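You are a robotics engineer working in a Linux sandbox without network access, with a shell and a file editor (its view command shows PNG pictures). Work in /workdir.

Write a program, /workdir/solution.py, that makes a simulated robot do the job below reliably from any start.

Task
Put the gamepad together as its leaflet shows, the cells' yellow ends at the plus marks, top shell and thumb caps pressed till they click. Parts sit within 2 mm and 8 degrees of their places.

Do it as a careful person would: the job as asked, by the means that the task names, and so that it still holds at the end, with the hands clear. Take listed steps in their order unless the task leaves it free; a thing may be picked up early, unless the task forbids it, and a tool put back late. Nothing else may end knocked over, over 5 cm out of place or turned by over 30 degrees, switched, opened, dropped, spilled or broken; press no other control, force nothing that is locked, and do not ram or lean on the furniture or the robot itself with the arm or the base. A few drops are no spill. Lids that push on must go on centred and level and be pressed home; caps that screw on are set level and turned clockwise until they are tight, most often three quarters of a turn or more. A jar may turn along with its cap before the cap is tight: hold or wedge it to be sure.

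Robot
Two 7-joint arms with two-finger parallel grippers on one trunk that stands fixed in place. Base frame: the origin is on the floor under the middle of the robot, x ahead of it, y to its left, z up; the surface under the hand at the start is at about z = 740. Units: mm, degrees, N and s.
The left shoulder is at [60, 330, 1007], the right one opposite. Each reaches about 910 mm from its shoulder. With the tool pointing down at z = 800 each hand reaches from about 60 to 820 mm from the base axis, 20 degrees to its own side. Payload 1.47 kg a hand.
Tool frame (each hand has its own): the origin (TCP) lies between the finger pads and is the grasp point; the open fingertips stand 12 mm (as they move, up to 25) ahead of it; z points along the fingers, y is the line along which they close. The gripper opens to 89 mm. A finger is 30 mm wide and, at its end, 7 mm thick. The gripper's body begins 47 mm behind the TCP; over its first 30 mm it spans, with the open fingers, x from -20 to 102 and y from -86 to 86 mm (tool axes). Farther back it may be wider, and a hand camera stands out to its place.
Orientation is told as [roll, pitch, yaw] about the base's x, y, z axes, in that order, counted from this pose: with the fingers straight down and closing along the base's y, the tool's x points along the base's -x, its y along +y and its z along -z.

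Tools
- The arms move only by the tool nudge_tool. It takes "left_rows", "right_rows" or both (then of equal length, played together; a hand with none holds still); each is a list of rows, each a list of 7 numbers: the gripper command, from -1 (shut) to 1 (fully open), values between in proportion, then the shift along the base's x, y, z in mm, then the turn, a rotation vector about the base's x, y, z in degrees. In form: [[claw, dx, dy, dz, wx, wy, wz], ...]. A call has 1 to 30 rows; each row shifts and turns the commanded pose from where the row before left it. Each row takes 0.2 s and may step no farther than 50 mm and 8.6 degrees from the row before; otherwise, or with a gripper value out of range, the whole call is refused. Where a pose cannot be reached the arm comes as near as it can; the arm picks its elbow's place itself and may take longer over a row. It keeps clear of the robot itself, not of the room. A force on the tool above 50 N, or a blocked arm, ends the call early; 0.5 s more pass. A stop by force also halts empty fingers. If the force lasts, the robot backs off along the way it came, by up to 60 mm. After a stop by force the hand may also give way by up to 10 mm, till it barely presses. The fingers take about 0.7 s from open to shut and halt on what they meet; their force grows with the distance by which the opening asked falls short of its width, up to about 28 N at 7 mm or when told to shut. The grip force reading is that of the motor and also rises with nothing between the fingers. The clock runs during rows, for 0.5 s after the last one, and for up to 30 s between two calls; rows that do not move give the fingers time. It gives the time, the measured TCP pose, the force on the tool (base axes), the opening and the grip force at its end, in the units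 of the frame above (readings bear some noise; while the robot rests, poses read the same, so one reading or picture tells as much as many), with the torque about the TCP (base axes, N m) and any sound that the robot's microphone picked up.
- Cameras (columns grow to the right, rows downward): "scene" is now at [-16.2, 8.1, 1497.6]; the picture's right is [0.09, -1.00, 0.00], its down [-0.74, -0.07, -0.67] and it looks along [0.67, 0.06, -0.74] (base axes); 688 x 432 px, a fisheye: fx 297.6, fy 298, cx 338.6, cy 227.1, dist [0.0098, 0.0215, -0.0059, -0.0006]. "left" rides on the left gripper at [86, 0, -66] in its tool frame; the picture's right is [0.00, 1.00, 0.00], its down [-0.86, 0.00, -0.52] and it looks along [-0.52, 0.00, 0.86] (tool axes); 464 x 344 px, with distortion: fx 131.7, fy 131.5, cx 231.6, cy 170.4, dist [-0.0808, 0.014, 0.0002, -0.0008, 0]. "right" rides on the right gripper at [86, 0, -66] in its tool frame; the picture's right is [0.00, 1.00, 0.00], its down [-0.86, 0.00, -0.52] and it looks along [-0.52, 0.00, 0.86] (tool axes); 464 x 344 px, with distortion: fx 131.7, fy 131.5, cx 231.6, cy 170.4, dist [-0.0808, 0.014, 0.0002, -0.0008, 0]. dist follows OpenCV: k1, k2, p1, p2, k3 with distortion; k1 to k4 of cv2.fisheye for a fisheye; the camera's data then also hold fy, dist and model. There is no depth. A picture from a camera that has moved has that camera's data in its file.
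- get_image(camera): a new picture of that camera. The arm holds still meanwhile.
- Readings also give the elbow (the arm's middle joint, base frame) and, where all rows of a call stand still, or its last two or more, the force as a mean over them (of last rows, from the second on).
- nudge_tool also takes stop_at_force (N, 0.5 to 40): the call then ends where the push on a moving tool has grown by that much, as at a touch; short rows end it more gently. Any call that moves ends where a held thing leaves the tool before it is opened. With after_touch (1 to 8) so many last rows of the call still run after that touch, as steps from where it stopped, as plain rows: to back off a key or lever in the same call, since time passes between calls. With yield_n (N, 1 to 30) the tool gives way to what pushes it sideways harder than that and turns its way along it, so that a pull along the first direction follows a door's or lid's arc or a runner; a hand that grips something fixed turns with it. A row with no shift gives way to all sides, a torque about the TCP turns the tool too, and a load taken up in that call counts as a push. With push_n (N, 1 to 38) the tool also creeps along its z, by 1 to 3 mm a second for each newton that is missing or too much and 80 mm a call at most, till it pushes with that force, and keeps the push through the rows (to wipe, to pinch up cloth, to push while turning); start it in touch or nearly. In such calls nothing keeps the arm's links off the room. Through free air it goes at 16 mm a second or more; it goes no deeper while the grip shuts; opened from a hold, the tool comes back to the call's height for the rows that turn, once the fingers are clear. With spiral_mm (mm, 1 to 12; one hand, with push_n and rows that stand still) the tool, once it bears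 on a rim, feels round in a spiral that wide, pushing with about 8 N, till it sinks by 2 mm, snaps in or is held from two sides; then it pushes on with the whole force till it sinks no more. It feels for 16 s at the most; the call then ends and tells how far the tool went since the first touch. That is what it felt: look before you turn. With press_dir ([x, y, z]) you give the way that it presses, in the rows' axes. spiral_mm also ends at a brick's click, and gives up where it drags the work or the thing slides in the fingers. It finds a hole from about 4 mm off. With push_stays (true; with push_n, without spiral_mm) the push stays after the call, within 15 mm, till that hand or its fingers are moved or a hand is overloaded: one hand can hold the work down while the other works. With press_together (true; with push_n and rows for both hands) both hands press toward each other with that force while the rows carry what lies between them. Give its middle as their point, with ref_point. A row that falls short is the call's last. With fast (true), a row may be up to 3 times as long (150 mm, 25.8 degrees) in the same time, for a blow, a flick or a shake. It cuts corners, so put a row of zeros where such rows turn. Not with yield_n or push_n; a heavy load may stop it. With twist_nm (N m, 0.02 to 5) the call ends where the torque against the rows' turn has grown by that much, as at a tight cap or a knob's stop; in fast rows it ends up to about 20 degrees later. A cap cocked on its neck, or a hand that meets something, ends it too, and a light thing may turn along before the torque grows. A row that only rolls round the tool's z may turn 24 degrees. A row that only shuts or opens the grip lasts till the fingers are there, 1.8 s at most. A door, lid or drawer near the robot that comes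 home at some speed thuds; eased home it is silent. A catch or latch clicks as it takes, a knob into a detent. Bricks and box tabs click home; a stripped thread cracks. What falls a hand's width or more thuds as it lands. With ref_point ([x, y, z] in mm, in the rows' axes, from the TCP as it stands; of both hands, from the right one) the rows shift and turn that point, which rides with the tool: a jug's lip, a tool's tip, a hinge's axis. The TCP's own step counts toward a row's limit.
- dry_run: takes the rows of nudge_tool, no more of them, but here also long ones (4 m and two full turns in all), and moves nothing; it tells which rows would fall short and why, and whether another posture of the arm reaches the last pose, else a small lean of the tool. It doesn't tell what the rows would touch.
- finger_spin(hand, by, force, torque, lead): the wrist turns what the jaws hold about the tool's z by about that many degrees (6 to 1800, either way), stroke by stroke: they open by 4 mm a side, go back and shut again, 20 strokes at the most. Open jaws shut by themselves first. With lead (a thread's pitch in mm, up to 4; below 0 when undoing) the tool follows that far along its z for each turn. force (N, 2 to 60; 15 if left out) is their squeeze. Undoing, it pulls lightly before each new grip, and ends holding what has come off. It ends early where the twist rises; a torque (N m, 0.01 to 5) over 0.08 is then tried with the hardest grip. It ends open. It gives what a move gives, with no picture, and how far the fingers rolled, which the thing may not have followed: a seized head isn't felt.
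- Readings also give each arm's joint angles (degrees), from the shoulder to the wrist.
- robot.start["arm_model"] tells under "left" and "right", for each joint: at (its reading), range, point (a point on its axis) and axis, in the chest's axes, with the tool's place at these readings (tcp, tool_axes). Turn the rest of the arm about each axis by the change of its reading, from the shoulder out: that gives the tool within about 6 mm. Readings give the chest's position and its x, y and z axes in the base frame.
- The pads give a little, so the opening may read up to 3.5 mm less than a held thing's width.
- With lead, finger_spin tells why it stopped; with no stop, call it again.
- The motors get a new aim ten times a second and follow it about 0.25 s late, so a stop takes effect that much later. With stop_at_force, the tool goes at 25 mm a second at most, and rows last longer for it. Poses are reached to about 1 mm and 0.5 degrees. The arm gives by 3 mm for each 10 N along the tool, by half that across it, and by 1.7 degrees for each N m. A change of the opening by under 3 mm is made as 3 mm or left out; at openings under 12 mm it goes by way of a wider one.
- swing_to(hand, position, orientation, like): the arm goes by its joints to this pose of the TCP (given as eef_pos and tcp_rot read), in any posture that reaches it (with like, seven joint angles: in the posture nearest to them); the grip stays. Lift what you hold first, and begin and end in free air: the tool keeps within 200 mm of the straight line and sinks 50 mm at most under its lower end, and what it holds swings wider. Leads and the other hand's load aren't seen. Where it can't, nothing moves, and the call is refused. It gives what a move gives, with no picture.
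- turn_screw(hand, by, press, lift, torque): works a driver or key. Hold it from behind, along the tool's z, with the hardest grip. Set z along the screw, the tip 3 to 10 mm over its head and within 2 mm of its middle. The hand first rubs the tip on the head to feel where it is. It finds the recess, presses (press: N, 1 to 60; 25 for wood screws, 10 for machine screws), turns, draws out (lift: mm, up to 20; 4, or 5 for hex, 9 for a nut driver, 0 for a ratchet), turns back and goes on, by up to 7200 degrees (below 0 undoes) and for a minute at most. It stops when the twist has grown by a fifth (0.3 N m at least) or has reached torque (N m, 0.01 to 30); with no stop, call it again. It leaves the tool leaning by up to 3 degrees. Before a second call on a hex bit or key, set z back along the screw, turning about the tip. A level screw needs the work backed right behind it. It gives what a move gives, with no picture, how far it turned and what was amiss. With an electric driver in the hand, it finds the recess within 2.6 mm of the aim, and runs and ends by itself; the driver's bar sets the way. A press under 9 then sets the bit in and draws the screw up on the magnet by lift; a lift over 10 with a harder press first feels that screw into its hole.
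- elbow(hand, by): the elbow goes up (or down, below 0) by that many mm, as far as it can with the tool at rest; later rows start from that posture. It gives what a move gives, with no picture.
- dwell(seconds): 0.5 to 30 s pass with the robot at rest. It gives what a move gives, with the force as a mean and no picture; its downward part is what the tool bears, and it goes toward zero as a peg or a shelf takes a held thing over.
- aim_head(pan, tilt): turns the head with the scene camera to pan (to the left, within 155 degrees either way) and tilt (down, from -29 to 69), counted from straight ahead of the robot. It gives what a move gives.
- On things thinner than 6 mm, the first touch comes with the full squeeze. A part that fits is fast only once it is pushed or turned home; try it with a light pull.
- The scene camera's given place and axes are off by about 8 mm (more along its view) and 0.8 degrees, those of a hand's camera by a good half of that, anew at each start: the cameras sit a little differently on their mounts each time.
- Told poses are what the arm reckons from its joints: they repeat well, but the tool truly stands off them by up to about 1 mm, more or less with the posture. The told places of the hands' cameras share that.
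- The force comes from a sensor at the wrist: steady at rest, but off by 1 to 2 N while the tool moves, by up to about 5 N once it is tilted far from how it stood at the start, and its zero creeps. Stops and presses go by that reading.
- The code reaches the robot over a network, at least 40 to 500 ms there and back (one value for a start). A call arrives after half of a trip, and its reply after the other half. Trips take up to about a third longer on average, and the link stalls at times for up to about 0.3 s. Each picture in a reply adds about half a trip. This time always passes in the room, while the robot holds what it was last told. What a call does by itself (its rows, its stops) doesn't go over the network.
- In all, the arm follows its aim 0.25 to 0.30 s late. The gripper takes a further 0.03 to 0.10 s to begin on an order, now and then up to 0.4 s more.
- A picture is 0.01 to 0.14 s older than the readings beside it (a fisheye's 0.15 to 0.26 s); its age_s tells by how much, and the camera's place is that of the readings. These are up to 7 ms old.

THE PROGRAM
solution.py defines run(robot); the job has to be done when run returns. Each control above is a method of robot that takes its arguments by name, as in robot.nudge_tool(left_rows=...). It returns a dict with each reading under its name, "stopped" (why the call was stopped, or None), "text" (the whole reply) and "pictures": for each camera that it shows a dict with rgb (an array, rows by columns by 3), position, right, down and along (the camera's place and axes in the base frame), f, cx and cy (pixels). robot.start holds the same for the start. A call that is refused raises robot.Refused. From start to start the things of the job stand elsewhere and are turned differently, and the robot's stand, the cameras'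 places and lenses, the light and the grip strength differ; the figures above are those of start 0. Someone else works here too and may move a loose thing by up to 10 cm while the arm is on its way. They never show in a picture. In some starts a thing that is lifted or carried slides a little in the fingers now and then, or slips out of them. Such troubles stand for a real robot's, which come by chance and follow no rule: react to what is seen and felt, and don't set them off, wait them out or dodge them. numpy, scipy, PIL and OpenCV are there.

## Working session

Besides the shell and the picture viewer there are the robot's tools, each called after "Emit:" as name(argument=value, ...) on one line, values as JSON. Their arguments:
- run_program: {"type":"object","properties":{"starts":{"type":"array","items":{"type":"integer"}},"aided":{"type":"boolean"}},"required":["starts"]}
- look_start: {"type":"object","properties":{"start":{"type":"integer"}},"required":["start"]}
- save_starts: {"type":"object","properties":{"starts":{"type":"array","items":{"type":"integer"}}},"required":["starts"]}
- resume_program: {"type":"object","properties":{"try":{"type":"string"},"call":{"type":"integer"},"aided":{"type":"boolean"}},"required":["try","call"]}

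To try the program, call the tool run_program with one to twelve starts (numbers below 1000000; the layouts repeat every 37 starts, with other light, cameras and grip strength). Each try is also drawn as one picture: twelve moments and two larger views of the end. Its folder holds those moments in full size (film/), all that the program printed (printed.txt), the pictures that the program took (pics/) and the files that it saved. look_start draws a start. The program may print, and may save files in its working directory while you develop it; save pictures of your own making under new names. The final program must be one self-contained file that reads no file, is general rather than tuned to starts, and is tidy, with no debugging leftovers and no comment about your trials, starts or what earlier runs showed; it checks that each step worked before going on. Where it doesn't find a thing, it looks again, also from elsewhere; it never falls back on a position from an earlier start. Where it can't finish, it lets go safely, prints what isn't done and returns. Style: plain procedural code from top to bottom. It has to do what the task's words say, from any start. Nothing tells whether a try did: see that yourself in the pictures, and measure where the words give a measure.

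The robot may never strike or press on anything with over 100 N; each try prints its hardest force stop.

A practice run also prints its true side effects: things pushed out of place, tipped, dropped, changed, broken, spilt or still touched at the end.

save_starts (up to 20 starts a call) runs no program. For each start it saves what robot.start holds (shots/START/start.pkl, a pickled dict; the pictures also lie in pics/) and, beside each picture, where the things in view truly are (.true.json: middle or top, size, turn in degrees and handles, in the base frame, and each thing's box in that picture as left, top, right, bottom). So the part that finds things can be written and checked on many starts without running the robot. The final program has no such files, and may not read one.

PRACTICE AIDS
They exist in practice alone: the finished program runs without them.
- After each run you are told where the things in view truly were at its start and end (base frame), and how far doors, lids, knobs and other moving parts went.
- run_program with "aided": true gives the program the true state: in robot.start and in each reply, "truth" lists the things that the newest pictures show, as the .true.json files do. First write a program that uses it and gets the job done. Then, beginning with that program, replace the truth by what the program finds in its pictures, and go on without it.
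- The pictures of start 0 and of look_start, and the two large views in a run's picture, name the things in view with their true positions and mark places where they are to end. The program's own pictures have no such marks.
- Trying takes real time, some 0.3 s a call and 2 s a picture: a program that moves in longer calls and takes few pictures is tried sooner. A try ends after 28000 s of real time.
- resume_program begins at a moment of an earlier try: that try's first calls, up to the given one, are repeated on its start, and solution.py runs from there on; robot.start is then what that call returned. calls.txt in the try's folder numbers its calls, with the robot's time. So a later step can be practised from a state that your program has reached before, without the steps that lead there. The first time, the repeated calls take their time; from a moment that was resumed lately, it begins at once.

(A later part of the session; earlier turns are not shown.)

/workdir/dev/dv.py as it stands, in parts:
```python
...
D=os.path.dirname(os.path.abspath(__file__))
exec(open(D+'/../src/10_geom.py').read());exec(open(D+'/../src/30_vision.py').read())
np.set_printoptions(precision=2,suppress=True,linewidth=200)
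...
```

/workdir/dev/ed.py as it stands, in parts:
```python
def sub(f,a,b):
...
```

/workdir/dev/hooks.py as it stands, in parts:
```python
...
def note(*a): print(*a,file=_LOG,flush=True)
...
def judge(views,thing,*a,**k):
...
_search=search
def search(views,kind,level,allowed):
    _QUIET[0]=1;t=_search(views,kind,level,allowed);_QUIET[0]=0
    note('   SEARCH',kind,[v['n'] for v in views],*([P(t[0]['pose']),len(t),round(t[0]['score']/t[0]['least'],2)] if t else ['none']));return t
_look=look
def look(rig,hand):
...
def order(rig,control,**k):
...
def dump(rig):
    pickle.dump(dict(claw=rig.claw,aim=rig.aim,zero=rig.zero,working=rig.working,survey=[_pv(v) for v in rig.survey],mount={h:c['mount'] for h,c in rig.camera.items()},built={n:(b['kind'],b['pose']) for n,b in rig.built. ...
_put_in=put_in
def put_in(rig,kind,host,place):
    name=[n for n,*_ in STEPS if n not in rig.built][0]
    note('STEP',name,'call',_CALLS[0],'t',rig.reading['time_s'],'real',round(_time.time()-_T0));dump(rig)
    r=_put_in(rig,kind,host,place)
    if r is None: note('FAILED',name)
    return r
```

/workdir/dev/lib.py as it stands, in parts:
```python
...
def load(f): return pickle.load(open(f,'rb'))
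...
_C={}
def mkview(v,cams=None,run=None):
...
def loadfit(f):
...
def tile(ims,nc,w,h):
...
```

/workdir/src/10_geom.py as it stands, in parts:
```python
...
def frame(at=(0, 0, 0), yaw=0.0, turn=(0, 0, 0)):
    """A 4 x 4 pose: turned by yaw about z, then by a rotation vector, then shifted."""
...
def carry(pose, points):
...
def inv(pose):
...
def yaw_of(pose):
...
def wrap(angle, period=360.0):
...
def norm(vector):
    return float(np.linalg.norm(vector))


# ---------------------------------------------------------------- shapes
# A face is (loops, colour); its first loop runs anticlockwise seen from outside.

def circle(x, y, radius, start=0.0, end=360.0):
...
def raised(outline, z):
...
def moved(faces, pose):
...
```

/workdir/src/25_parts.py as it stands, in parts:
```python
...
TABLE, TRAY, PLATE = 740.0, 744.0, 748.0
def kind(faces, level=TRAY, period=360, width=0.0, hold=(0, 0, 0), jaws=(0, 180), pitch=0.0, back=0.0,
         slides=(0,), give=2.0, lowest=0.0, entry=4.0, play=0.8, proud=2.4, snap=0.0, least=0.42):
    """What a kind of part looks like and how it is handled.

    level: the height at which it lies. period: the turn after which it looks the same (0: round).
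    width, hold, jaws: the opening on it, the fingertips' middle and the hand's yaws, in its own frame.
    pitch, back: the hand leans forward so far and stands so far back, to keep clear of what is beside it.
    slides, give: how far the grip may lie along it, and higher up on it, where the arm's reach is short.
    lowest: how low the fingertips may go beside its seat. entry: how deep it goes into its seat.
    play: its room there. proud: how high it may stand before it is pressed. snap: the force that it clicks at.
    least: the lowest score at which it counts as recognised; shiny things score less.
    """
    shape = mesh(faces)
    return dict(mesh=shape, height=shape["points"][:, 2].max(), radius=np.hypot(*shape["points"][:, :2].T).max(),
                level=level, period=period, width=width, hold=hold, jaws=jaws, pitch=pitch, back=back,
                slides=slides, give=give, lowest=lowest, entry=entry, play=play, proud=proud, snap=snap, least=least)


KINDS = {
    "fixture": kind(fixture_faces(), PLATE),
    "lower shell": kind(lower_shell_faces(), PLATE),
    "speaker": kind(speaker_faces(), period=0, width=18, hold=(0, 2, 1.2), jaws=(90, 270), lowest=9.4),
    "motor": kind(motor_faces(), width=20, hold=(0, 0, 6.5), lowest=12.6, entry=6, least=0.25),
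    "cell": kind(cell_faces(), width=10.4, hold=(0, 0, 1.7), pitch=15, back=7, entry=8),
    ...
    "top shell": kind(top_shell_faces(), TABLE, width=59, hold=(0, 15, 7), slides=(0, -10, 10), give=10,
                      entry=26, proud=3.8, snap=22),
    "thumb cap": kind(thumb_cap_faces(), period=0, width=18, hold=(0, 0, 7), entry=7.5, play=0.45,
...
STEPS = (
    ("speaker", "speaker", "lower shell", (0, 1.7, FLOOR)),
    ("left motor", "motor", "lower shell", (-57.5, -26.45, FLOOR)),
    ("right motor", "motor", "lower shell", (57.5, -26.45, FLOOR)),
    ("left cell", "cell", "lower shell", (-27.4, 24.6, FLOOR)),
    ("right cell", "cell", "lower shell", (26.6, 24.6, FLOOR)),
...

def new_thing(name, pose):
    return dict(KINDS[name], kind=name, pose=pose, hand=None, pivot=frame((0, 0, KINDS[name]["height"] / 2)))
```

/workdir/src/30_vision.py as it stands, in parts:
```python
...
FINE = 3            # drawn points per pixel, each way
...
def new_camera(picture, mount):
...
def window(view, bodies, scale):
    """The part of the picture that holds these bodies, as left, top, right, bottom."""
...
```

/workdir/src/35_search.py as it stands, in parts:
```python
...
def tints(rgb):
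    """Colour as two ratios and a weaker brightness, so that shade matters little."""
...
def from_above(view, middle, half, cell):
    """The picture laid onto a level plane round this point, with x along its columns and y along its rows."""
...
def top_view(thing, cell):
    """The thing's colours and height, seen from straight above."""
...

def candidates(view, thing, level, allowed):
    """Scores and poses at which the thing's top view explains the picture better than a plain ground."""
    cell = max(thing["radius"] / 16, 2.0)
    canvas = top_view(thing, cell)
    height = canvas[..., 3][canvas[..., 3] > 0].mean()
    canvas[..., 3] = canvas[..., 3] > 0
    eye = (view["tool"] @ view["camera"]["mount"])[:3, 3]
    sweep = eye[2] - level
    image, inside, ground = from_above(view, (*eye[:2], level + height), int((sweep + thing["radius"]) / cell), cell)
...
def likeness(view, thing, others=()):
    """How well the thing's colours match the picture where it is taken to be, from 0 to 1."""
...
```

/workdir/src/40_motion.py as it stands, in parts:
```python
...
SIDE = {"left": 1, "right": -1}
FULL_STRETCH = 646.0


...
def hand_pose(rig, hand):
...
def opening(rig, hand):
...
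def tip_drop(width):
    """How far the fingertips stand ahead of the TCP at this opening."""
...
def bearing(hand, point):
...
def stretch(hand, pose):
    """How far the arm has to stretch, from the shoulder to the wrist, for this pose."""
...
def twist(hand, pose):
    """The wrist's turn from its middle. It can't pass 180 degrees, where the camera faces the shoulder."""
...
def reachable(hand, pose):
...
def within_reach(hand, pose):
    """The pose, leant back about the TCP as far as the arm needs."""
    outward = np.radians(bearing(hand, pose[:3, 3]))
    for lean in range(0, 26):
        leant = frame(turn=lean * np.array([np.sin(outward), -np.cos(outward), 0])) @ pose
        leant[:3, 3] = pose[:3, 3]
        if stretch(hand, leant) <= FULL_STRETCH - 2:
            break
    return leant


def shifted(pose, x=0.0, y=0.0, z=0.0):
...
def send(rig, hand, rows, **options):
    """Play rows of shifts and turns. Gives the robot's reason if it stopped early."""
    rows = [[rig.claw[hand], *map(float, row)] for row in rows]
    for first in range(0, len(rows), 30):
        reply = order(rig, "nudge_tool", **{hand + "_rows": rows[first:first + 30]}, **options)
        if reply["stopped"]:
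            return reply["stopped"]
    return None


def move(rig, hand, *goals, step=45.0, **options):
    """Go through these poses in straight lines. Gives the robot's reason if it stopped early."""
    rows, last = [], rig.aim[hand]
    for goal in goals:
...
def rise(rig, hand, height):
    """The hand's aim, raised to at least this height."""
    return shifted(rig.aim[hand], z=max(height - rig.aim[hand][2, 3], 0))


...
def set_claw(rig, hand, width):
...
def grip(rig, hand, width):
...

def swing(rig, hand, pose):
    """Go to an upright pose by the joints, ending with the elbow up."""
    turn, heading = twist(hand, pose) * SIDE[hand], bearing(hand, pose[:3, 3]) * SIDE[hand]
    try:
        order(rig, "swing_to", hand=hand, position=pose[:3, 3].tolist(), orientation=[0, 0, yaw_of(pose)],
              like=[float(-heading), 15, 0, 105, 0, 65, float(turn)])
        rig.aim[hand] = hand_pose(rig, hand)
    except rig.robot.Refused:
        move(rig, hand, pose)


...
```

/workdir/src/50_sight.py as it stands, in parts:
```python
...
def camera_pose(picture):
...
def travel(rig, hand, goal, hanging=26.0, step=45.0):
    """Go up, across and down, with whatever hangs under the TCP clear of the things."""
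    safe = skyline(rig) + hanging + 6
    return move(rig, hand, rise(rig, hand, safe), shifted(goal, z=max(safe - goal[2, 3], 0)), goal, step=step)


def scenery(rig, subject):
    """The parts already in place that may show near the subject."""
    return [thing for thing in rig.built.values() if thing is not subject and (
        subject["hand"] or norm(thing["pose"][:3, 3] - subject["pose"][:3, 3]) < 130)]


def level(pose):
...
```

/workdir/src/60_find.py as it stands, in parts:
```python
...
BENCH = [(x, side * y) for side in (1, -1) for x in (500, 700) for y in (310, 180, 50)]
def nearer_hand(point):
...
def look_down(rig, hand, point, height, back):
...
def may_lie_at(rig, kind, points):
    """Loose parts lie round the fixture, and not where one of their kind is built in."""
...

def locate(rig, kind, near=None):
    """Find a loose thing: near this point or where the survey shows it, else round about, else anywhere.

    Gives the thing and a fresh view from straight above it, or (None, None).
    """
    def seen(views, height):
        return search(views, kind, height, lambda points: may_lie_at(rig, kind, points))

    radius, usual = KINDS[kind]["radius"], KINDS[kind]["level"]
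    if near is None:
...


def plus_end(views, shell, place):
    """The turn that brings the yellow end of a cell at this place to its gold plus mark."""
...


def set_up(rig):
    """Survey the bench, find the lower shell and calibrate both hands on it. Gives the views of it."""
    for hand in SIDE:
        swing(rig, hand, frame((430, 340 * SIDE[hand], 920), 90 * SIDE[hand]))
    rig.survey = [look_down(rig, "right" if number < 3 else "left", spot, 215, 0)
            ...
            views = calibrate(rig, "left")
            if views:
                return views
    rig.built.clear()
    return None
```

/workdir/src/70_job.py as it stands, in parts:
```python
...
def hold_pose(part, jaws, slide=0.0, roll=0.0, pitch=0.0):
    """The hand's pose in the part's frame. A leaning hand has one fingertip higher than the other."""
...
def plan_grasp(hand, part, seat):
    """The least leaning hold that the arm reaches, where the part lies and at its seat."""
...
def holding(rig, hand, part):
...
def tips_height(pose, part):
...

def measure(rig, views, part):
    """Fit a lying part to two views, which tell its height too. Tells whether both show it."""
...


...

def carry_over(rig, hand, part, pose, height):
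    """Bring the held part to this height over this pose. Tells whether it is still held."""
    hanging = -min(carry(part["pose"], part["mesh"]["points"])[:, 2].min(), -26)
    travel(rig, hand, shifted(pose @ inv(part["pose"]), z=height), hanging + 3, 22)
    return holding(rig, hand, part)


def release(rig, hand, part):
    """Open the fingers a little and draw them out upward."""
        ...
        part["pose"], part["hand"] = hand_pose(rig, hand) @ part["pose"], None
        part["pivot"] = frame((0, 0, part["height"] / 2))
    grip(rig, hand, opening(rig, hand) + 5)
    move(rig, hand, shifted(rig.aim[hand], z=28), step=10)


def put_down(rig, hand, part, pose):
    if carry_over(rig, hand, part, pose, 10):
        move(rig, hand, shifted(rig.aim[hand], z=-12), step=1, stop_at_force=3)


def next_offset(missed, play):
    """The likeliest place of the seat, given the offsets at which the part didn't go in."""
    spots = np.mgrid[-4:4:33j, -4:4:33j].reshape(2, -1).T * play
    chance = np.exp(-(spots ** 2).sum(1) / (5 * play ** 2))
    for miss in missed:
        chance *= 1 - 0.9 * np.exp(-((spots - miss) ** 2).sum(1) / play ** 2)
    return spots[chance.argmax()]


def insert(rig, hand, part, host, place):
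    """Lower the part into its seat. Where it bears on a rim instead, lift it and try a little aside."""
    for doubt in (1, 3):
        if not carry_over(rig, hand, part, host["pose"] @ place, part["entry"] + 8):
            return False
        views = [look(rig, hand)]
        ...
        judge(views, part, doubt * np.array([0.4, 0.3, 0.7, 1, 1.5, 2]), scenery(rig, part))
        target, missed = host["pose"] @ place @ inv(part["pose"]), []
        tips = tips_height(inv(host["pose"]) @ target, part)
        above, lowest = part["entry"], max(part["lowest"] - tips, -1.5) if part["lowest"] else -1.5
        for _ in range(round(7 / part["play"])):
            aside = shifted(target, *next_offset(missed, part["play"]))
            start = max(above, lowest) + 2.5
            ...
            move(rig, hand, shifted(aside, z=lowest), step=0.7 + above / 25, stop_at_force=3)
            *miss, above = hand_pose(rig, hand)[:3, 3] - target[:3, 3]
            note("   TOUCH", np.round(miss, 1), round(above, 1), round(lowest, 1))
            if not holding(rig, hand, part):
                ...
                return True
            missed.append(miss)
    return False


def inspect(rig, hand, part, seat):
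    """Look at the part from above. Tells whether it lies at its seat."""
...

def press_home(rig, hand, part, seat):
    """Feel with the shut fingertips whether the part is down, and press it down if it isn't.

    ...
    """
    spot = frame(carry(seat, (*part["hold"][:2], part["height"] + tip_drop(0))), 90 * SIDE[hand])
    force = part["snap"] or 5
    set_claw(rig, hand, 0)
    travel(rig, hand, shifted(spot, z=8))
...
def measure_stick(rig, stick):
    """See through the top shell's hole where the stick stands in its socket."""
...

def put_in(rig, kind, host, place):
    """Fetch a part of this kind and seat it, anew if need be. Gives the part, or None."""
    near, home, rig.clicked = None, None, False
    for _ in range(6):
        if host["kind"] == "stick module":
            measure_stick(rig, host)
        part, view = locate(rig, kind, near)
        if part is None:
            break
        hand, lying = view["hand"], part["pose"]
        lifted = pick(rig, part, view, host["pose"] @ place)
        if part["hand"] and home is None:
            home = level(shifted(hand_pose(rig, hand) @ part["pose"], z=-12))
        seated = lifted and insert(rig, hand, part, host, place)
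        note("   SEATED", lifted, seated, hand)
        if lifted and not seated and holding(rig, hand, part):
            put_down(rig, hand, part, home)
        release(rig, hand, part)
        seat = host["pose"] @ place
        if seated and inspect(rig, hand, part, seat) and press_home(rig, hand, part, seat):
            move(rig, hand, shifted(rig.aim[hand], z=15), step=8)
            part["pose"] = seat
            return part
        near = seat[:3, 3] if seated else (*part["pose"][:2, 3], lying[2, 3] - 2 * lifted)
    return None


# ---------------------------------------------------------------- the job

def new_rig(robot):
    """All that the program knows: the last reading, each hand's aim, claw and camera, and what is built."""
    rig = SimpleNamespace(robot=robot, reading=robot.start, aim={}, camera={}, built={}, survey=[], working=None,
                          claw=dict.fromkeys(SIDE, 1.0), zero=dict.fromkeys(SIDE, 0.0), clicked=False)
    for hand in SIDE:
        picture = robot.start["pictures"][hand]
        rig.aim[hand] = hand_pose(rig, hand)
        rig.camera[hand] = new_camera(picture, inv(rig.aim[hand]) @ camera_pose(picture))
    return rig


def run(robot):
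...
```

```bash
cd /workdir && grep -l spiral runs/*/log.txt runs/*/printed.txt dev/*.py 2>/dev/null; grep -h spiral runs/*/log.txt runs/*/printed.txt | cut -c1-330 | head -12; cat dev/capx.py | head -40; cat dev/res.py
```

```text
runs/014_start21/log.txt
dev/capx.py
  c12 [633.9 9.8 814.0 | 0.7 -0.4 -89.5] F[0.2, 0.1, 1.1] w18.0 {'push_n': 5, 'spiral_mm': 3} stopped in row 5 (right hand): it sank and bears again, or is held from two sides; the commanded pose is now the measured one
  c19 [633.5 14.5 814.0 | 0.2 -0.1 -89.2] F[0.4, -0.9, 1.3] w18.0 {'push_n': 5, 'spiral_mm': 3} stopped in row 5 (right hand): it sank and bears again, or is held from two sides; the commanded pose is now the measured one
  c26 [640.1 15.9 819.5 | 1.6 -0.4 -89.6] F[0.6, 1.6, 4.7] w18.0 {'push_n': 5, 'spiral_mm': 3} 
  c33 [633.5 13.9 813.6 | 0.9 -0.5 -89.9] F[-1.2, -4.0, 6.8] w18.0 {'push_n': 5, 'spiral_mm': 3} 
  c40 [630.8 47.6 814.3 | 2.0 -1.1 -91.2] F[1.7, 0.1, 1.4] w18.0 {'push_n': 5, 'spiral_mm': 3} stopped in row 5 (right hand): it sank and bears again, or is held from two sides; the commanded pose is now the measured one
  c47 [632.8 49.6 813.7 | 2.0 -0.4 -88.6] F[0.7, 0.5, 1.5] w18.0 {'push_n': 5, 'spiral_mm': 3} stopped in row 5 (right hand): it sank and bears again, or is held from two sides; the commanded pose is now the measured one
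  c54 [640.9 51.9 819.2 | 2.6 -0.4 -89.7] F[-1.4, 0.9, 5.5] w18.0 {'push_n': 5, 'spiral_mm': 3} 
  c61 [632.7 50.1 813.6 | 2.9 -0.6 -89.1] F[0.8, -0.2, 1.2] w18.0 {'push_n': 5, 'spiral_mm': 3} stopped in row 5 (right hand): it sank and bears again, or is held from two sides; the commanded pose is now the measured one
from types import SimpleNamespace
import glob
def tpose(t): return frame((*t['centre'][:2],t['foot_top_z'][0]),t['yaw'])
def restore(robot,run,fitno,picno):
    rig=SimpleNamespace(robot=robot,reading=robot.start,claw={'left':-0.5,'right':-1.},camera={},built={},aim={},zero={'left':0.,'right':0.},working='right')
    r=pickle.load(open(f'{run}/fit{fitno:03d}.pkl','rb'));p=pickle.load(open(f'{run}/pic{r["views"][0]["pic"]:03d}.pkl','rb'))
    rig.camera['right']=new_camera(p['pic'],r['views'][0]['mount'])
    rig.zero['right']=float([l for l in open(run+'/log.txt') if l.startswith('CAL right')][0].split('(')[-1].split(')')[0])
    for i,b in enumerate([r['loose'][0][0]]+r['scenery']):
        if not b['hand']: rig.built[b['kind'] if b['kind'] not in rig.built else b['kind']+str(i)]=new_thing(b['kind'],b['pose'])
    for h in SIDE: rig.aim[h]=hand_pose(rig,h)
    return rig
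def run(robot):
    s,n=(21,64) if robot.start['right_eef_pos'][1]>0 else (7,67)
    run=f'/workdir/runs/011_start{s}';rig=restore(robot,run,n,0);hand='right'
    caps={21:[(772,-147),(769,-199)],7:[(773,-248),(768,-299)]}[s]
    name,kd,host,pl=STEPS[-1];c=caps[1]
    for k in range(3):
        part=new_thing(kd,frame((*c,744),-93));hst=rig.built[host];place=frame(pl)
        pick(rig,hand,part,hst['pose']@place)
        if opening(rig,hand)>10: break
        grip(rig,hand,28);move(rig,hand,rise(rig,hand,850));v=look(rig,hand);c=min([t['centre'][:2] for t in v['truth'] if 'cap' in t['name']],key=lambda p:p[1])
    host=hst
    for pl in (STEPS[-1][3],STEPS[-2][3]):
      for dx,dy in ((0,0),(-1,1),(1.5,1),(0,-2)):
        place=frame(pl)
        goal=lambda:host['pose']@place@inv(part['pose'])
        travel(rig,hand,shifted(goal(),z=15),20)
        view=look(rig,hand);follow(rig,[view],host,[part]);fit([view],[(part,(0.4,0.3,0.8,1,1.5,0))],scenery(rig,part))
        target=goal();note('TARGET',P(target),P(view['tool']),[(t['centre'],t['yaw'],t['tilt']) for t in view['truth'] if 'cap' in t['name'] or 'stick m' in t['name']])
        move(rig,hand,shifted(target,dx,dy,10),step=4)
        move(rig,hand,shifted(target,dx,dy,-1),step=1.0,stop_at_force=3)
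        b=hand_pose(rig,hand)[:3,3]-target[:3,3];t0=rig.reading['time_s']
        push(rig,hand,5,1.0,spiral_mm=3)
        note('PROBE',b.round(1),(hand_pose(rig,hand)[:3,3]-target[:3,3]).round(1),round(rig.reading['time_s']-t0,1),rig.reading['text'].split('time_s')[0][:300].replace('\n',' '))
        look(rig,hand)
        move(rig,hand,rise(rig,hand,target[2,3]+10),step=4)
def restore(robot,run,call):
    import glob
    run=glob.glob(f'/workdir/runs/{run}*')[0]
    s=pickle.load(open(f'{run}/state{call:03d}.pkl','rb'));_CALLS[0]=call
    rig=SimpleNamespace(robot=robot,reading=robot.start,claw=s['claw'],camera={},built={},aim=s['aim'],zero=s['zero'],working=s['working'],clicked=False,survey=[])
    for v in s['survey']:
        p=pickle.load(open(f"{run}/pic{v['pic']:03d}.pkl",'rb'))['pic'];h=v['hand']
        if h not in rig.camera: rig.camera[h]=new_camera(p,s['mount'][h])
        rig.survey.append(dict(hand=h,image=balanced(p['rgb']),tool=v['tool'],camera=rig.camera[h],fingers=[],n=v['pic'],width=v['width']))
    for n,(k,pose) in s['built'].items(): rig.built[n]=new_thing(k,pose)
    return rig
def go_on(rig,count=99):
    for name,kind,host,place in [s for s in STEPS if s[0] not in rig.built][:count]:
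        part=put_in(rig,kind,rig.built[host],frame(place))
        if part is None: break
        rig.built[name]=part
    look_down(rig,rig.working,rig.built['lower shell']['pose'][:3,3],170)
```

```bash
cd /workdir/dev && export OMP_NUM_THREADS=1 OPENBLAS_NUM_THREADS=1 && cat > tm2.py <<'E'
# pick fits against truth in the hand's axes: nadir only, both with z fixed, both with z free
from lib import *
import lib
NAMES={'speaker':'speaker','motor':'rumble motor','cell':'battery cell','board':'gamepad board','stick module':'plug-in stick module','direction pad':'direction pad','menu strip':'menu key strip','button pad':'button pad','top shell':'top shell','thumb cap':'red thumb cap'}
R={}
for run in [r for a in sys.argv[1:] for r in sorted(glob.glob(f'/workdir/runs/{a}*'))]:
    lib._C.clear();seen=[]
    for f in sorted(glob.glob(run+'/fit*.pkl')):
        r=load(f);b,sp=r['loose'][0];kd=b['kind']
        if kd not in NAMES or b['hand'] or len(r['views'])!=2 or sp[3] or sp[0]<2: continue
        V,L,S,k=loadfit(f);T=[t for t in V[1]['truth'] if t['name']==NAMES[kd]]
        if not T: continue
        t=min(T,key=lambda t:norm(t['centre'][:2]-b['pose'][:2,3]))
        if t['centre'] in seen or t['foot_top_z'][0]>KINDS[kd]['level']+2 or t['tilt']>2 or norm(t['centre'][:2]-b['pose'][:2,3])>6: continue
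        seen.append(t['centre']);p0=frame((*t['centre'][:2],t['foot_top_z'][0]),t['yaw']);row=[]
        for views,z in ((V[:1],0),(V,0),(V,3)):
            th=new_thing(kd,p0.copy());j=judge(views,th,(3,3,z,0,0,8));e=inv(level(V[1]['tool']))[:3,:3]@(th['pose'][:3,3]-p0[:3,3])
            row+=[*e[:2],wrap(yaw_of(th['pose'])-t['yaw'])]
        R.setdefault(kd,[]).append(row+[j])
for kd,A in R.items():
    A=np.array(A);print(f'{kd:14}',len(A),'mean',A.mean(0).round(1),'sd',A.std(0).round(1),'min j',A[:,-1].min().round(2))
E
python3 tm2.py 020 026
```

```text
speaker        10 mean [-0.2  0.   0.  -0.1  0.   0.  -0.3  0.   0.   1.4] sd [0.4 0.4 0.  0.4 0.3 0.  0.5 0.4 0.  0.2] min j 0.94
motor          18 mean [0.5 0.2 0.4 0.4 0.2 0.6 0.6 0.2 0.4 1.8] sd [0.4 0.4 2.2 0.4 0.4 1.3 0.5 0.3 1.7 0.5] min j 0.55
cell           16 mean [0.5 0.  0.1 0.5 0.  0.2 0.5 0.  0.2 1.3] sd [0.5 0.4 0.5 0.5 0.3 0.5 0.5 0.3 0.5 0.2] min j 0.91
board          8 mean [ 0.6 -0.3 -0.1  0.5 -0.2 -0.2  0.5 -0.2 -0.2  3.3] sd [0.6 0.3 0.3 0.6 0.3 0.3 0.6 0.3 0.3 0.4] min j 2.29
stick module   16 mean [ 0.1  0.1  0.3  0.3  0.1  0.3 -0.1  0.1  0.2  1.5] sd [0.6 0.4 0.4 0.5 0.4 0.4 0.5 0.4 0.4 0.1] min j 1.31
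direction pad  8 mean [ 0.1 -0.2  0.2  0.2 -0.2  0.1 -0.  -0.2  0.2  1.5] sd [0.3 0.5 0.3 0.3 0.5 0.4 0.3 0.5 0.3 0.2] min j 1.23
menu strip     8 mean [ 0.3 -0.4  0.2  0.4 -0.4  0.3  0.1 -0.4  0.1  1.5] sd [0.6 0.5 0.3 0.6 0.6 0.3 0.7 0.6 0.3 0.1] min j 1.28
button pad     8 mean [ 0.1 -0.3  0.4  0.1 -0.3  0.2 -0.1 -0.3  0.4  1. ] sd [0.3 0.7 0.3 0.3 0.7 0.4 0.4 0.7 0.4 0.1] min j 0.96
top shell      7 mean [ 0.3 -0.1  0.   0.4  0.  -0.   0.3  0.1 -0.   1.6] sd [0.3 0.5 0.3 0.4 0.5 0.3 0.4 0.5 0.3 0.1] min j 1.35
thumb cap      14 mean [0.2 0.1 0.  0.2 0.1 0.  0.2 0.1 0.  1.8] sd [0.8 0.4 0.  0.7 0.4 0.  0.8 0.4 0.  0.1] min j 1.61
```

```bash
cd /workdir/dev && export OMP_NUM_THREADS=1 OPENBLAS_NUM_THREADS=1 && cat > t9.py <<'E'
from lib import *
import lib
ims=[]
for run,ns in (('020_start17',None),('026_start50',(64,))):
    run='/workdir/runs/'+run;lib._C.clear()
    for f in sorted(glob.glob(run+'/pic*.pkl')):
        d=load(f);n=int(f[-7:-4])
        t=[t for t in d['truth'] if t['name']=='speaker']
        if not t or (ns and n not in ns) or (not ns and (t[0]['tilt']<100 or n>60)): continue
        v=mkview(d['view'],None,run);th=new_thing('speaker',frame((*t[0]['centre'][:2],t[0]['foot_top_z'][0])));print(n,t[0])
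        b=window(v,[th],3)
        if b: ims.append((255*np.clip(v['image'][b[1]:b[3],b[0]:b[2]]/1.25,0,1)**.65).astype('u1')[...,::-1])
for s in ('026_start54','026_start62'):
    run='/workdir/runs/'+s;lib._C.clear();V=[mkview(load(f)['view'],None,run) for f in sorted(glob.glob(run+'/pic*.pkl'))[:12]]
    ls=[t for v in V for t in v['truth'] if t['name']=='lower shell'][0]['centre']
    acc=0;w=0
    for v in V:
        im,ins,g=from_above(v,(ls[0],ls[1],742),190,2.0);e=(v['tool']@v['camera']['mount'])[:3,3];k=ins*(1/(50+np.linalg.norm(g-e,axis=2)))**6
        acc=acc+im*k[...,None];w=w+k[...,None]
    ims.append((255*np.clip(acc/(w+1e-30)/1.25,0,1)**.65).astype('u1')[::-1,:,::-1])
cv2.imwrite('/workdir/pics/a.png',tile(ims[-4:],4,380,380))
E
python3 t9.py | cut -c1-200
```

```text
55 {'name': 'speaker', 'centre': [567.0, 201.0, 745.0], 'size': [18.0, 18.0, 10.0], 'yaw': 48.0, 'tilt': 180, 'foot_top_z': [740.0, 750.0]}
57 {'name': 'speaker', 'centre': [567.0, 201.0, 745.0], 'size': [18.0, 18.0, 10.0], 'yaw': 48.0, 'tilt': 180, 'foot_top_z': [740.0, 750.0]}
64 {'name': 'speaker', 'centre': [581.0, 8.0, 756.0], 'size': [18.0, 18.0, 10.0], 'yaw': -146.0, 'tilt': 0, 'foot_top_z': [751.0, 761.0]}
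```

View /workdir/pics/a.png

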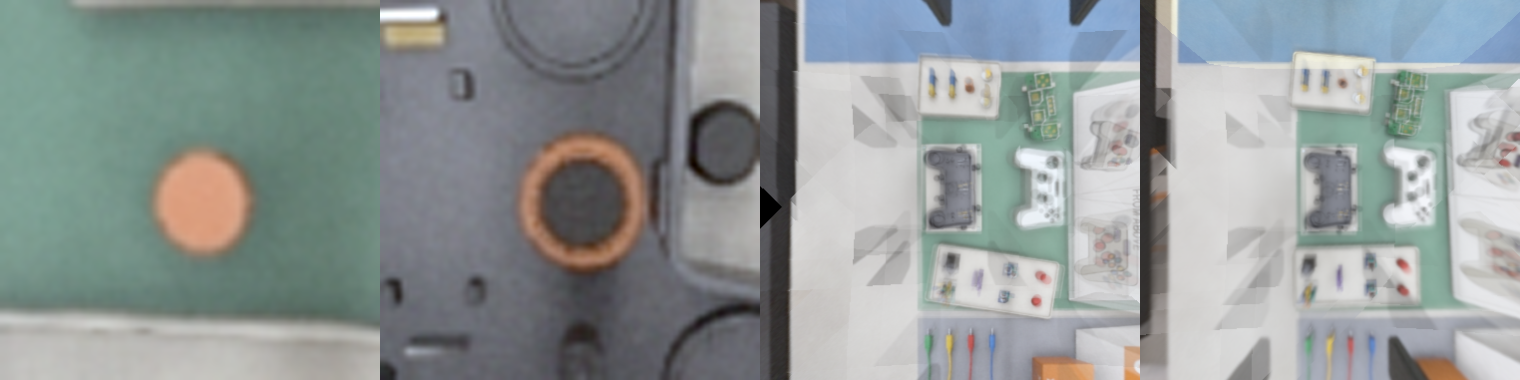

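```bash
cd /workdir && cp -r src /tmp/src_026 && python3 - <<'E'
import sys;sys.path.insert(0,'dev')
from ed import sub
import re
# ---- parts
sub('src/25_parts.py','''slides=(0,), give=2.0, lowest=0.0, entry=4.0, play=0.8, proud=2.4, snap=0.0, least=0.42):''','''slides=(0,), give=2.0, spares=(), lowest=0.0, entry=4.0, play=0.8, proud=2.4, snap=0.0, least=0.42):''')
sub('src/25_parts.py','''    lowest: how low''','''    spares: other holds, by which it can be fetched from afar.
    lowest: how low''')
sub('src/25_parts.py','''    return dict(mesh=shape, height=shape["points"][:, 2].max(), radius=np.hypot(*shape["points"][:, :2].T).max(),
                level=level, period=period, width=width, hold=hold, jaws=jaws, pitch=pitch, back=back,
                slides=slides, give=give, lowest=lowest, entry=entry, play=play, proud=proud, snap=snap, least=least)
''','''    height, radius = shape["points"][:, 2].max(), np.hypot(*shape["points"][:, :2].T).max()
    return dict(faces=faces, mesh=shape, height=height, radius=radius, pivot=frame((0, 0, height / 2)), quarters=0,
                level=level, period=period, width=width, hold=hold, jaws=jaws, pitch=pitch, back=back,
                slides=slides, give=give, spares=spares, lowest=lowest, entry=entry, play=play, proud=proud,
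                snap=snap, least=least)
''')
sub('src/25_parts.py','''                      entry=26, proud=3.8, snap=22),''','''                      spares=[dict(width=37, hold=(x, -28, 3), jaws=(90, 270)) for x in (-58, 58)],
                      entry=26, proud=3.8, snap=22),''')
sub('src/25_parts.py','''def new_thing(name, pose):
    return dict(KINDS[name], kind=name, pose=pose, hand=None, pivot=frame((0, 0, KINDS[name]["height"] / 2)))
''','''def new_thing(name, pose=None):
    return dict(KINDS[name], kind=name, pose=pose, hand=None)


def tumbled(name):
    """The ways in which a small part may lie after a fall: turned about y by one or two quarters."""
    usual, ways = new_thing(name), []
    for quarters, spin in [(1, spin) for spin in range(0, usual["period"] or 90, 90)] + [(2, 0)]:
        turn = frame(yaw=spin, turn=(0, 90 * quarters, 0))
        points = carry(turn, usual["mesh"]["points"])
        low, high = points.min(0), points.max(0)
        faces = moved(usual["faces"], frame(-np.r_[(low + high)[:2] / 2, low[2]]) @ turn)
        way = kind(faces, period=360 if quarters == 1 else usual["period"], width=high[1] - low[1],
                   hold=(0, 0, 1.2), least=usual["least"])
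        ways.append({**usual, **way, "quarters": quarters})
    return ways if usual["radius"] < 20 else []
''')
# ---- search helpers
s=open('src/35_search.py').read()
s=s[:s.index('def search(')].rstrip('\n')+'\n'
s=s.replace('''def candidates(''','''def heights(things, points):
    """The height of these things, or else of the table, at and just round these points."""
    result = np.full(points.shape[:-1], TABLE)
    for thing in things:
        canvas = cv2.dilate(top_view(thing, 1.0)[..., 3], np.ones((3 * FINE, 3 * FINE)))
        at = np.clip(carry(inv(thing["pose"]), points) * FINE + len(canvas) / 2, 0, len(canvas) - 1).astype(int)
        top = canvas[at[..., 1], at[..., 0]]
        result = np.maximum(result, (top + thing["pose"][2, 3]) * (top > 0))
    return result


def candidates(''')
open('src/35_search.py','w').write(s)
# ---- motion
sub('src/40_motion.py','''        if reply["stopped"]:
            return reply["stopped"]
    return None
''','''        if reply["stopped"]:
            rig.knocks += "passed its limit" in reply["stopped"]
            if rig.knocks > 2:
                rig.knocks = 0
                raise RuntimeError("the hands keep running into something")
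            return reply["stopped"]
    return None
''')
sub('src/40_motion.py','''    return shifted(rig.aim[hand], z=max(height - rig.aim[hand][2, 3], 0))
''','''    return within_reach(hand, shifted(rig.aim[hand], z=max(height - rig.aim[hand][2, 3], 0)))


def arrived(rig, hand, pose):
    return norm(hand_pose(rig, hand)[:3, 3] - pose[:3, 3]) < 10
''')
sub('src/40_motion.py','''    for lean in range(0, 26):
        leant = frame(turn=lean * np.array([np.sin(outward), -np.cos(outward), 0])) @ pose
        leant[:3, 3] = pose[:3, 3]
        if stretch(hand, leant) <= FULL_STRETCH - 2:''','''    for lean in range(0, 26):
        leant = frame(turn=lean * np.array([np.sin(outward), -np.cos(outward), 0])) @ pose
        leant[:3, 3] = pose[:3, 3]
        if stretch(hand, leant) <= FULL_STRETCH + 0.5:''')
s=open('src/40_motion.py').read()
s=s[:s.index('def swing(')]+'''def swing_aside(rig, hand):
    """Go to the hand's resting place by the joints, ending with the elbow up."""
    pose = ASIDE[hand]
    turn, heading = twist(hand, pose) * SIDE[hand], bearing(hand, pose[:3, 3]) * SIDE[hand]
    move(rig, hand, rise(rig, hand, 880))
    try:
        order(rig, "swing_to", hand=hand, position=pose[:3, 3].tolist(), orientation=[0, 0, yaw_of(pose)],
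              like=[float(-heading), 15, 0, 105, 0, 65, float(turn)])
        rig.aim[hand] = hand_pose(rig, hand)
    except rig.robot.Refused:
        move(rig, hand, pose)


def park(rig, hand):
    """Take the hand out of the way. Tells whether it got there."""
    move(rig, hand, rise(rig, hand, 880), ASIDE[hand])
    if not arrived(rig, hand, ASIDE[hand]):
        swing_aside(rig, hand)
    return arrived(rig, hand, ASIDE[hand])


def take_turn(rig, hand):
    """Let this hand work, with the other one out of its way."""
    if rig.working not in (hand, None) and not park(rig, rig.working):
        raise RuntimeError(f"the {rig.working} hand can't get out of the way")
    rig.working = hand
'''
s=s.replace('''FULL_STRETCH = 646.0
''','''ASIDE = {hand: frame((430, 340 * side, 910), 90 * side) for hand, side in SIDE.items()}
FULL_STRETCH = 646.0
''')
open('src/40_motion.py','w').write(s)
sub('src/50_sight.py','''    return move(rig, hand, rise(rig, hand, safe), shifted(goal, z=max(safe - goal[2, 3], 0)), goal, step=step)
''','''    way = within_reach(hand, shifted(goal, z=max(safe - goal[2, 3], 0))), goal
    stopped = move(rig, hand, rise(rig, hand, safe), *way, step=step)
    if not stopped and not arrived(rig, hand, goal) and reachable(hand, goal):
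        swing_aside(rig, hand)
        move(rig, hand, *way, step=step)
''')
# ---- find
s=open('src/60_find.py').read()
a=s.index('def locate(');b=s.index('def plus_end(')
s=s[:a]+'''def search(rig, views, model, level):
    """The things in these pictures that may be like the model. They lie at this level or on what is built."""
    found = [(score, dict(model, pose=pose), view) for view in views for score, pose in
             candidates(view, model, level, lambda points: may_lie_at(rig, model["kind"], points))]
    scales, lift = ((4, 2, 1), 5) if model["radius"] > 40 else ((2, 1), 0)
    things = []
    for _, thing, view in sorted(found, key=lambda one: -one[0])[:6 + 2 * len(views)]:
        others, eye = scenery(rig, thing), (view["tool"] @ view["camera"]["mount"])[:3, 3]
        under = carry(thing["pose"], raised(circle(0, 0, model["radius"] / 2), 0))
        ground = max(level, np.percentile(heights(others, under), 30))
        thing["pose"][:3, 3] += (eye - thing["pose"][:3, 3]) * (ground - level) / (eye[2] - level)
        if judge([view], thing, (6, 6, lift, 0, 0, 12), others, scales) > 0.6:
            thing["pose"][2, 3] = ground
            things.append(thing)
    return things


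def best_first(things):
    return sorted(things, key=lambda thing: -thing["score"])


def mistaken(rig, view, part):
    """Find the other loose parts in the view. Tells whether one of them is a better match for this part."""
    loose = {kind for name, kind, *_ in STEPS if name not in rig.built}
    others = [thing for kind in loose for thing in search(rig, [view], new_thing(kind), KINDS[kind]["level"])]
    view["others"] = [thing for thing in others if thing["score"] > thing["least"] and apart(thing, part) > 12]
    return any(thing["kind"] != part["kind"] and thing["score"] > part["score"] and apart(thing, part) < 12
               for thing in others)


def locate(rig, kind, near=None, astray=False):
    """Find a loose thing: near this point or where the survey shows it, else round about, else anywhere.

    A stray one may lie any way up. Gives the thing and a fresh view from straight above it, or (None, None).
    """
    model = new_thing(kind)
    ways, usual = ([model, *tumbled(kind)], TABLE) if astray else ([model], model["level"])
    if near is None:
        guesses = best_first(search(rig, rig.survey, model, usual))
        near = guesses[0]["pose"][:3, 3] if guesses else (620, 0, usual)
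    around = [(near[0] + x, near[1] + y) for x, y in ((0, 0), (0, 110), (0, -110), (-110, 0), (110, 0))]
    bench = sorted(BENCH, key=lambda spot: spot[1] * near[1] < 0)
    for spot, close in [(near, True)] + [((*spot, usual), False) for spot in around + bench]:
        for _ in range(3):
            view = look_down(rig, nearer_hand(spot), spot, (120 if close else 180) + 0.7 * model["radius"],
                             12 + model["radius"] / 3)
            things = best_first(thing for way in ways for thing in search(rig, [view], way, spot[2]))
            under = [thing for thing in things if close and norm(thing["pose"][:3, 3] - spot) < 25]
            if under and under[0]["score"] >= model["least"] and not (astray and mistaken(rig, view, under[0])):
                return under[0], view
            aside = [thing["pose"][:3, 3] for thing in things if not close or norm(thing["pose"][:3, 3] - spot) >= 25]
            if not aside:
                break
            spot, close = aside[0], True
    return None, None


def clear_spot(rig):
    """The barest place on the table before the fixture, for parts that have to be set down."""
    x, y, _ = rig.built["fixture"]["pose"][:3, 3]
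    view = look_down(rig, rig.working, (x - 150, y, TABLE), 200, 30)
    spots = [(x - 150, y + aside, TABLE) for aside in (0, -50, 50)]
    return min(spots, key=lambda spot: max(tints(from_above(view, spot, 25, 2.0)[0]).std((0, 1)).sum(), 0.1))


'''+s[b:]
s=s.replace('''        swing(rig, hand, frame((430, 340 * SIDE[hand], 920), 90 * SIDE[hand]))''','''        swing_aside(rig, hand)''')
s=s.replace('''            if views:
                return views
''','''            if views:
                rig.spare = clear_spot(rig)
                return views
''')
open('src/60_find.py','w').write(s)
sub('src/10_geom.py','''    return float(np.linalg.norm(vector))
''','''    return float(np.linalg.norm(vector))


def apart(one, other):
    return norm(one["pose"][:2, 3] - other["pose"][:2, 3])
''')
sub('src/50_sight.py','''    return [thing for thing in rig.built.values() if thing is not subject and (
        subject["hand"] or norm(thing["pose"][:3, 3] - subject["pose"][:3, 3]) < 130)]''','''    return [thing for thing in rig.built.values()
            if thing is not subject and (subject["hand"] or apart(thing, subject) < 130)]''')
# ---- job
s=open('src/70_job.py').read()
a=s.index('def measure(');b=s.index('def carry_over(')
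s=s[:a]+'''def hover(rig, hand, part, grasp):
    """Open the fingers for the part and bring them just over it."""
    set_claw(rig, hand, part["width"] * 1.1 + 9)
    travel(rig, hand, shifted(grasp, z=part["pose"][2, 3] + part["height"] + 10 - tips_height(grasp, part)))


def lift(rig, hand, part, hold):
    """Come down round the part, grip it and raise it. Tells whether it is held."""
    grasp, top = level(part["pose"]) @ hold, part["pose"][2, 3] + part["height"]
    move(rig, hand, shifted(grasp, z=top + 4 - tips_height(grasp, part)), step=6, stop_at_force=5)
    if move(rig, hand, grasp, step=4, stop_at_force=5) and tips_height(hand_pose(rig, hand), part) > top - 3:
        return False
    grip(rig, hand, 0)
    if not holding(rig, hand, part):
        return False
    part["pose"], part["hand"] = inv(hand_pose(rig, hand)) @ part["pose"], hand
    part["pose"][1, 3] = inv(hold)[1, 3]
    part["pivot"] = inv(part["pose"]) @ frame((0, 0, 3 - tip_drop(part["width"])))
    move(rig, hand, shifted(grasp, z=12), step=6)
    return True


def pick(rig, part, view, seat):
    """Look at the part once more from where the hand comes down, and lift it. Tells whether it is held."""
    hand, others = view["hand"], scenery(rig, part)
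    if not part["period"]:
        part["pose"] = frame(part["pose"][:3, 3], yaw_of(seat))
    hold = plan_grasp(hand, part, seat)
    if hold is None:
        return False
    hover(rig, hand, part, level(part["pose"]) @ hold)
    views = [view, look(rig, hand)]
    there = judge(views, part, (3, 3, 0, 0, 0, 8), others) > 0.45 and likeness(views[-1], part, others) > 0.52
    return there and lift(rig, hand, part, hold)


'''+s[b:]
s=s.replace('''    hanging = -min(carry(part["pose"], part["mesh"]["points"])[:, 2].min(), -26)
    travel(rig, hand, shifted(pose @ inv(part["pose"]), z=height), hanging + 3, 22)
    return holding''','''    if holding(rig, hand, part):
        hanging = -min(carry(part["pose"], part["mesh"]["points"])[:, 2].min(), -26)
        travel(rig, hand, shifted(pose @ inv(part["pose"]), z=height), hanging + 3, 22)
    return holding''')
a=s.index('def put_down(');b=s.index('def insert(')
s=s[:a]+'''def put_down(rig, hand, part, pose):
    """Set the held part down by touch. Tells whether it was held all the way."""
    brought = carry_over(rig, hand, part, pose, 10)
    if brought:
        move(rig, hand, shifted(rig.aim[hand], z=-20), step=1.2, stop_at_force=3)
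    release(rig, hand, part)
    return brought


def next_offset(missed, play, doubt):
    """The likeliest place of the seat, given the offsets at which the part didn't go in."""
    spots = np.mgrid[-6:6:49j, -6:6:49j].reshape(2, -1).T * play
    chance = np.exp(-(spots ** 2).sum(1) / (5 * doubt * play ** 2))
    for miss in missed:
        chance *= 1 - 0.9 * np.exp(-((spots - miss) ** 2).sum(1) / play ** 2)
    return spots[chance.argmax()]


'''+s[b:]
s=s.replace('''    for doubt in (1, 3):
        if not carry_over''','''    missed = []
    for doubt in (1, 3):
        if not carry_over''')
s=s.replace('''        target, missed = host["pose"] @ place @ inv(part["pose"]), []
''','''        target = host["pose"] @ place @ inv(part["pose"])
''')
s=s.replace('''next_offset(missed, part["play"]))''','''next_offset([miss - target[:2, 3] for miss in missed], part["play"], doubt))''')
s=s.replace('''            *miss, above = hand_pose(rig, hand)[:3, 3] - target[:3, 3]
            note("   TOUCH", np.round(miss, 1),''','''            above = hand_pose(rig, hand)[2, 3] - target[2, 3]
            note("   TOUCH", np.round(hand_pose(rig, hand)[:2, 3] - target[:2, 3], 1),''')
s=s.replace('''            missed.append(miss)''','''            missed.append(hand_pose(rig, hand)[:2, 3])''')
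s=s.replace('''def press_home(rig, hand, part, seat):''','''def press_home(rig, part, seat):''')
s=s.replace('''    spot = frame(carry(seat, (*part["hold"][:2], part["height"] + tip_drop(0))), 90 * SIDE[hand])
    force = part["snap"] or 5
    set_claw''','''    point = carry(seat, (*part["hold"][:2], part["height"] + tip_drop(0)))
    hand = rig.working if stretch(rig.working, frame(point)) < FULL_STRETCH - 5 else nearer_hand(point)
    spot, force = frame(point, 90 * SIDE[hand]), part["snap"] or 5
    take_turn(rig, hand)
    set_claw''')
a=s.index('def put_in(');b=s.index('# ---------------------------------------------------------------- the job')
s=s[:a]+'''# ---------------------------------------------------------------- parts that have gone astray

def finger_points(width):
    """Points on the undersides of both fingers, as they come down round a thing of this width."""
    rows = [(x, width / 2 + y, 0) for x in np.linspace(-15, 15, 13) for y in np.linspace(1, width / 20 + 12, 6)]
    rows += [(x, width * 0.55 + y, 10) for x in np.linspace(-9, 9, 8) for y in (14, 16.5, 19)]
    return np.array([(x, side * y, z - tip_drop(width)) for x, y, z in rows for side in (-1, 1)])


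def plan_fetch(rig, part, view, home):
    """The hold that gets deepest on the part, clear of what lies round it. Gives the part to suit, and the hold."""
    hand, options, points = view["hand"], [], []
    for spare, spin in product(({}, *part["spares"]), range(0, 360, part["period"] or 15)):
        way = {**part, **spare, "pose": level(part["pose"]) @ frame(yaw=spin)}
        tips = finger_points(way["width"])
        for jaws, back, pitch in product(way["jaws"], (0, -6, 6, -11, 11), (0, 12, 24, 36)):
            hold = hold_pose(dict(way, back=back, pitch=pitch), jaws)
            if reachable(hand, shifted(way["pose"] @ hold, z=30)) and reachable(hand, home @ hold):
                lost = (14 - back) * np.sin(np.radians(pitch))
                options.append((lost + 0.12 * abs(back) + abs(twist(hand, way["pose"] @ hold)) / 400, way, hold))
                points.append(carry(way["pose"] @ hold, tips))
    if not options:
        return part, None
    points = np.array(points)
    higher = np.maximum(heights([*rig.built.values(), *view["others"]], points) + 0.8 - points[..., 2], 0).max(1)
    best = np.argmin([cost for cost, *_ in options] + higher)
    return options[best][1], shifted(options[best][2], z=higher[best])


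def tip_up(rig, part, spot):
    """Turn a part on the table back by quarters: grip it with the hand leant far over, and set it down."""
    hand, size = "right", np.ptp(part["mesh"]["points"], axis=0)
    take_turn(rig, hand)
    for _ in range(part["quarters"]):
        grasp = spot @ frame((-3, 0, 1), turn=(0, 62, 0)) @ frame((-15, 0, tip_drop(part["width"])))
        turned = spot @ frame((0, 0, size[0] / 2), turn=(0, -76, 0)) @ frame((0, 0, -size[2] / 2)) @ inv(spot) @ grasp
        set_claw(rig, hand, part["width"] + 14)
        travel(rig, hand, shifted(grasp, z=size[2] + 8))
        move(rig, hand, grasp, step=3, stop_at_force=4)
        grip(rig, hand, 0)
        if holding(rig, hand, part):
            move(rig, hand, shifted(grasp, z=16), shifted(turned, z=16), step=10)
            move(rig, hand, shifted(turned, z=-2), step=1.2, stop_at_force=3)
        release(rig, hand, part)
        size = size[::-1]
    swing_aside(rig, hand)


def lay_out(rig, part, view, home):
    """Fetch a stray part and stand it upright at this clear place. Gives the point at which to look for it."""
    hand, lying = view["hand"], part["pose"][:3, 3]
    if part["quarters"]:
        home = frame(home[:3, 3], -90)
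    part, hold = plan_fetch(rig, part, view, home)
    if hold is None:
        return lying
    hover(rig, hand, part, part["pose"] @ hold)
    if not lift(rig, hand, part, hold):
        release(rig, hand, part)
        return lying
    if not put_down(rig, hand, part, home):
        return (*part["pose"][:2, 3], TABLE)
    if part["quarters"]:
        tip_up(rig, part, home)
    return home[:3, 3]


'''+s[b:]
a=s.index('def new_rig(')
s=s[:a]+'''def put_in(rig, kind, host, place):
    """Fetch a part of this kind and seat it, anew if need be. Gives the part, or None."""
    near, astray, rig.clicked = None, False, False
    home = frame(rig.spare, yaw_of(host["pose"] @ place))
    for attempt in range(12):
        if host["kind"] == "stick module":
            measure_stick(rig, host)
        part, view = locate(rig, kind, near, astray)
        if part is None and astray:
            break
        if part is None:
            astray = True
            continue
        hand, near = view["hand"], part["pose"][:3, 3]
        if kind == "board" and not astray:
            home = part["pose"]
        if astray and (part["quarters"] or norm(near - home[:3, 3]) > 30):
            near = lay_out(rig, part, view, home)
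            note("   NOTE laid", part["quarters"], np.round(near))
        elif not pick(rig, part, view, host["pose"] @ place):
            note("   SEATED False")
            release(rig, hand, part)
            astray = astray or attempt > 0
        elif not insert(rig, hand, part, host, place):
            note("   SEATED True False")
            near = home[:3, 3] if put_down(rig, hand, part, home) else (*part["pose"][:2, 3], TABLE)
            astray = True
        else:
            release(rig, hand, part)
            seat = host["pose"] @ place
            if (rig.clicked or inspect(rig, hand, part, seat)) and press_home(rig, part, seat):
                move(rig, rig.working, shifted(rig.aim[rig.working], z=15), step=8)
                return dict(part, pose=seat)
            note("   NOTE rejected")
            near, astray = seat[:3, 3], True
    return None


def let_go(rig):
    """Set down whatever the working hand holds, right where it is."""
    hand = rig.working
    if rig.claw[hand] == -1 and opening(rig, hand) > 3:
        rig.aim[hand] = hand_pose(rig, hand)
        move(rig, hand, shifted(rig.aim[hand], z=TABLE - rig.aim[hand][2, 3]), step=2, stop_at_force=3)
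        grip(rig, hand, opening(rig, hand) + 5)


def new_rig(robot):
    """All that the program knows: the last reading, each hand's aim, claw and camera, and what is built."""
    rig = SimpleNamespace(robot=robot, reading=robot.start, aim={}, claw=dict.fromkeys(SIDE, 1.0), camera={},
                          zero=dict.fromkeys(SIDE, 0.0), working=None, survey=[], spare=None, built={},
                          clicked=False, knocks=0)
    for hand in SIDE:
        picture = robot.start["pictures"][hand]
        rig.aim[hand] = hand_pose(rig, hand)
        rig.camera[hand] = new_camera(picture, inv(rig.aim[hand]) @ camera_pose(picture))
    return rig


def assemble(rig):
    views = set_up(rig)
    for name, kind, host, place in STEPS if views else ():
        yaw = plus_end(views, rig.built[host], place) if kind == "cell" else 0
        part = put_in(rig, kind, rig.built[host], frame(place, yaw))
        if part is None:
            break
        rig.built[name] = part


def run(robot):
    rig = new_rig(robot)
    try:
        assemble(rig)
    except (RuntimeError, robot.Refused) as trouble:
        print(f"Stopped: {trouble}")
        let_go(rig)
    park(rig, rig.working)
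    missing = [name for name, *_ in STEPS if name not in rig.built]
    print("Not put in: " + ", ".join(missing) if missing else "The gamepad is together.")
'''
s=s.replace('''        part["pivot"] = frame((0, 0, part["height"] / 2))
''','''        part["pivot"] = frame((0, 0, part["height"] / 2))
''')
open('src/70_job.py','w').write(s)
sub('src/10_geom.py','from types import SimpleNamespace','from itertools import product\nfrom types import SimpleNamespace')
# ---- hooks
sub('dev/hooks.py','''def search(views,kind,level,allowed):
    _QUIET[0]=1;t=_search(views,kind,level,allowed);_QUIET[0]=0
    note('   SEARCH',kind,''','''def search(rig,views,model,level):
    _QUIET[0]=1;t=best_first(_search(rig,views,model,level));_QUIET[0]=0
    if _RIVAL[0] or (model['quarters'] and not t): return t
    note('   SEARCH',model['kind']+' q%d'%model['quarters']*bool(model['quarters']),''')
sub('dev/hooks.py','''_look=look''','''_RIVAL=[0];_mistaken=mistaken
def mistaken(rig,view,part):
    _RIVAL[0]=1;r=_mistaken(rig,view,part);_RIVAL[0]=0
    note('   RIVALS',r,[(t['kind'],*t['pose'][:2,3].round().tolist()) for t in view['others']]);return r
_look=look''')
sub('dev/hooks.py','''zero=rig.zero,working=rig.working,''','''zero=rig.zero,working=rig.working,spare=rig.spare,''')
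s=open('dev/hooks.py').read()
print(s.count('def restore'))
sub('dev/res.py','''clicked=False,survey=[])''','''clicked=False,survey=[],knocks=0,spare=s.get('spare') or (s['built']['fixture'][1][0,3]-150,s['built']['fixture'][1][1,3],TABLE))''')
sub('dev/res.py',''',170)''',''',170,20)''')
E
python3 build.py hooks && grep -n "state" /dev/null; ls runs/026_start50/state* runs/026_start62/state* runs/026_start41/state*
```

```text
0
runs/026_start41/state047.pkl
runs/026_start41/state066.pkl
runs/026_start41/state085.pkl
runs/026_start41/state106.pkl
runs/026_start41/state125.pkl
runs/026_start41/state148.pkl
runs/026_start41/state167.pkl
runs/026_start41/state187.pkl
runs/026_start41/state210.pkl
runs/026_start41/state229.pkl
runs/026_start41/state248.pkl
runs/026_start41/state267.pkl
runs/026_start41/state289.pkl
runs/026_start41/state399.pkl
runs/026_start50/state047.pkl
runs/026_start62/state047.pkl
runs/026_start62/state066.pkl
runs/026_start62/state085.pkl
```

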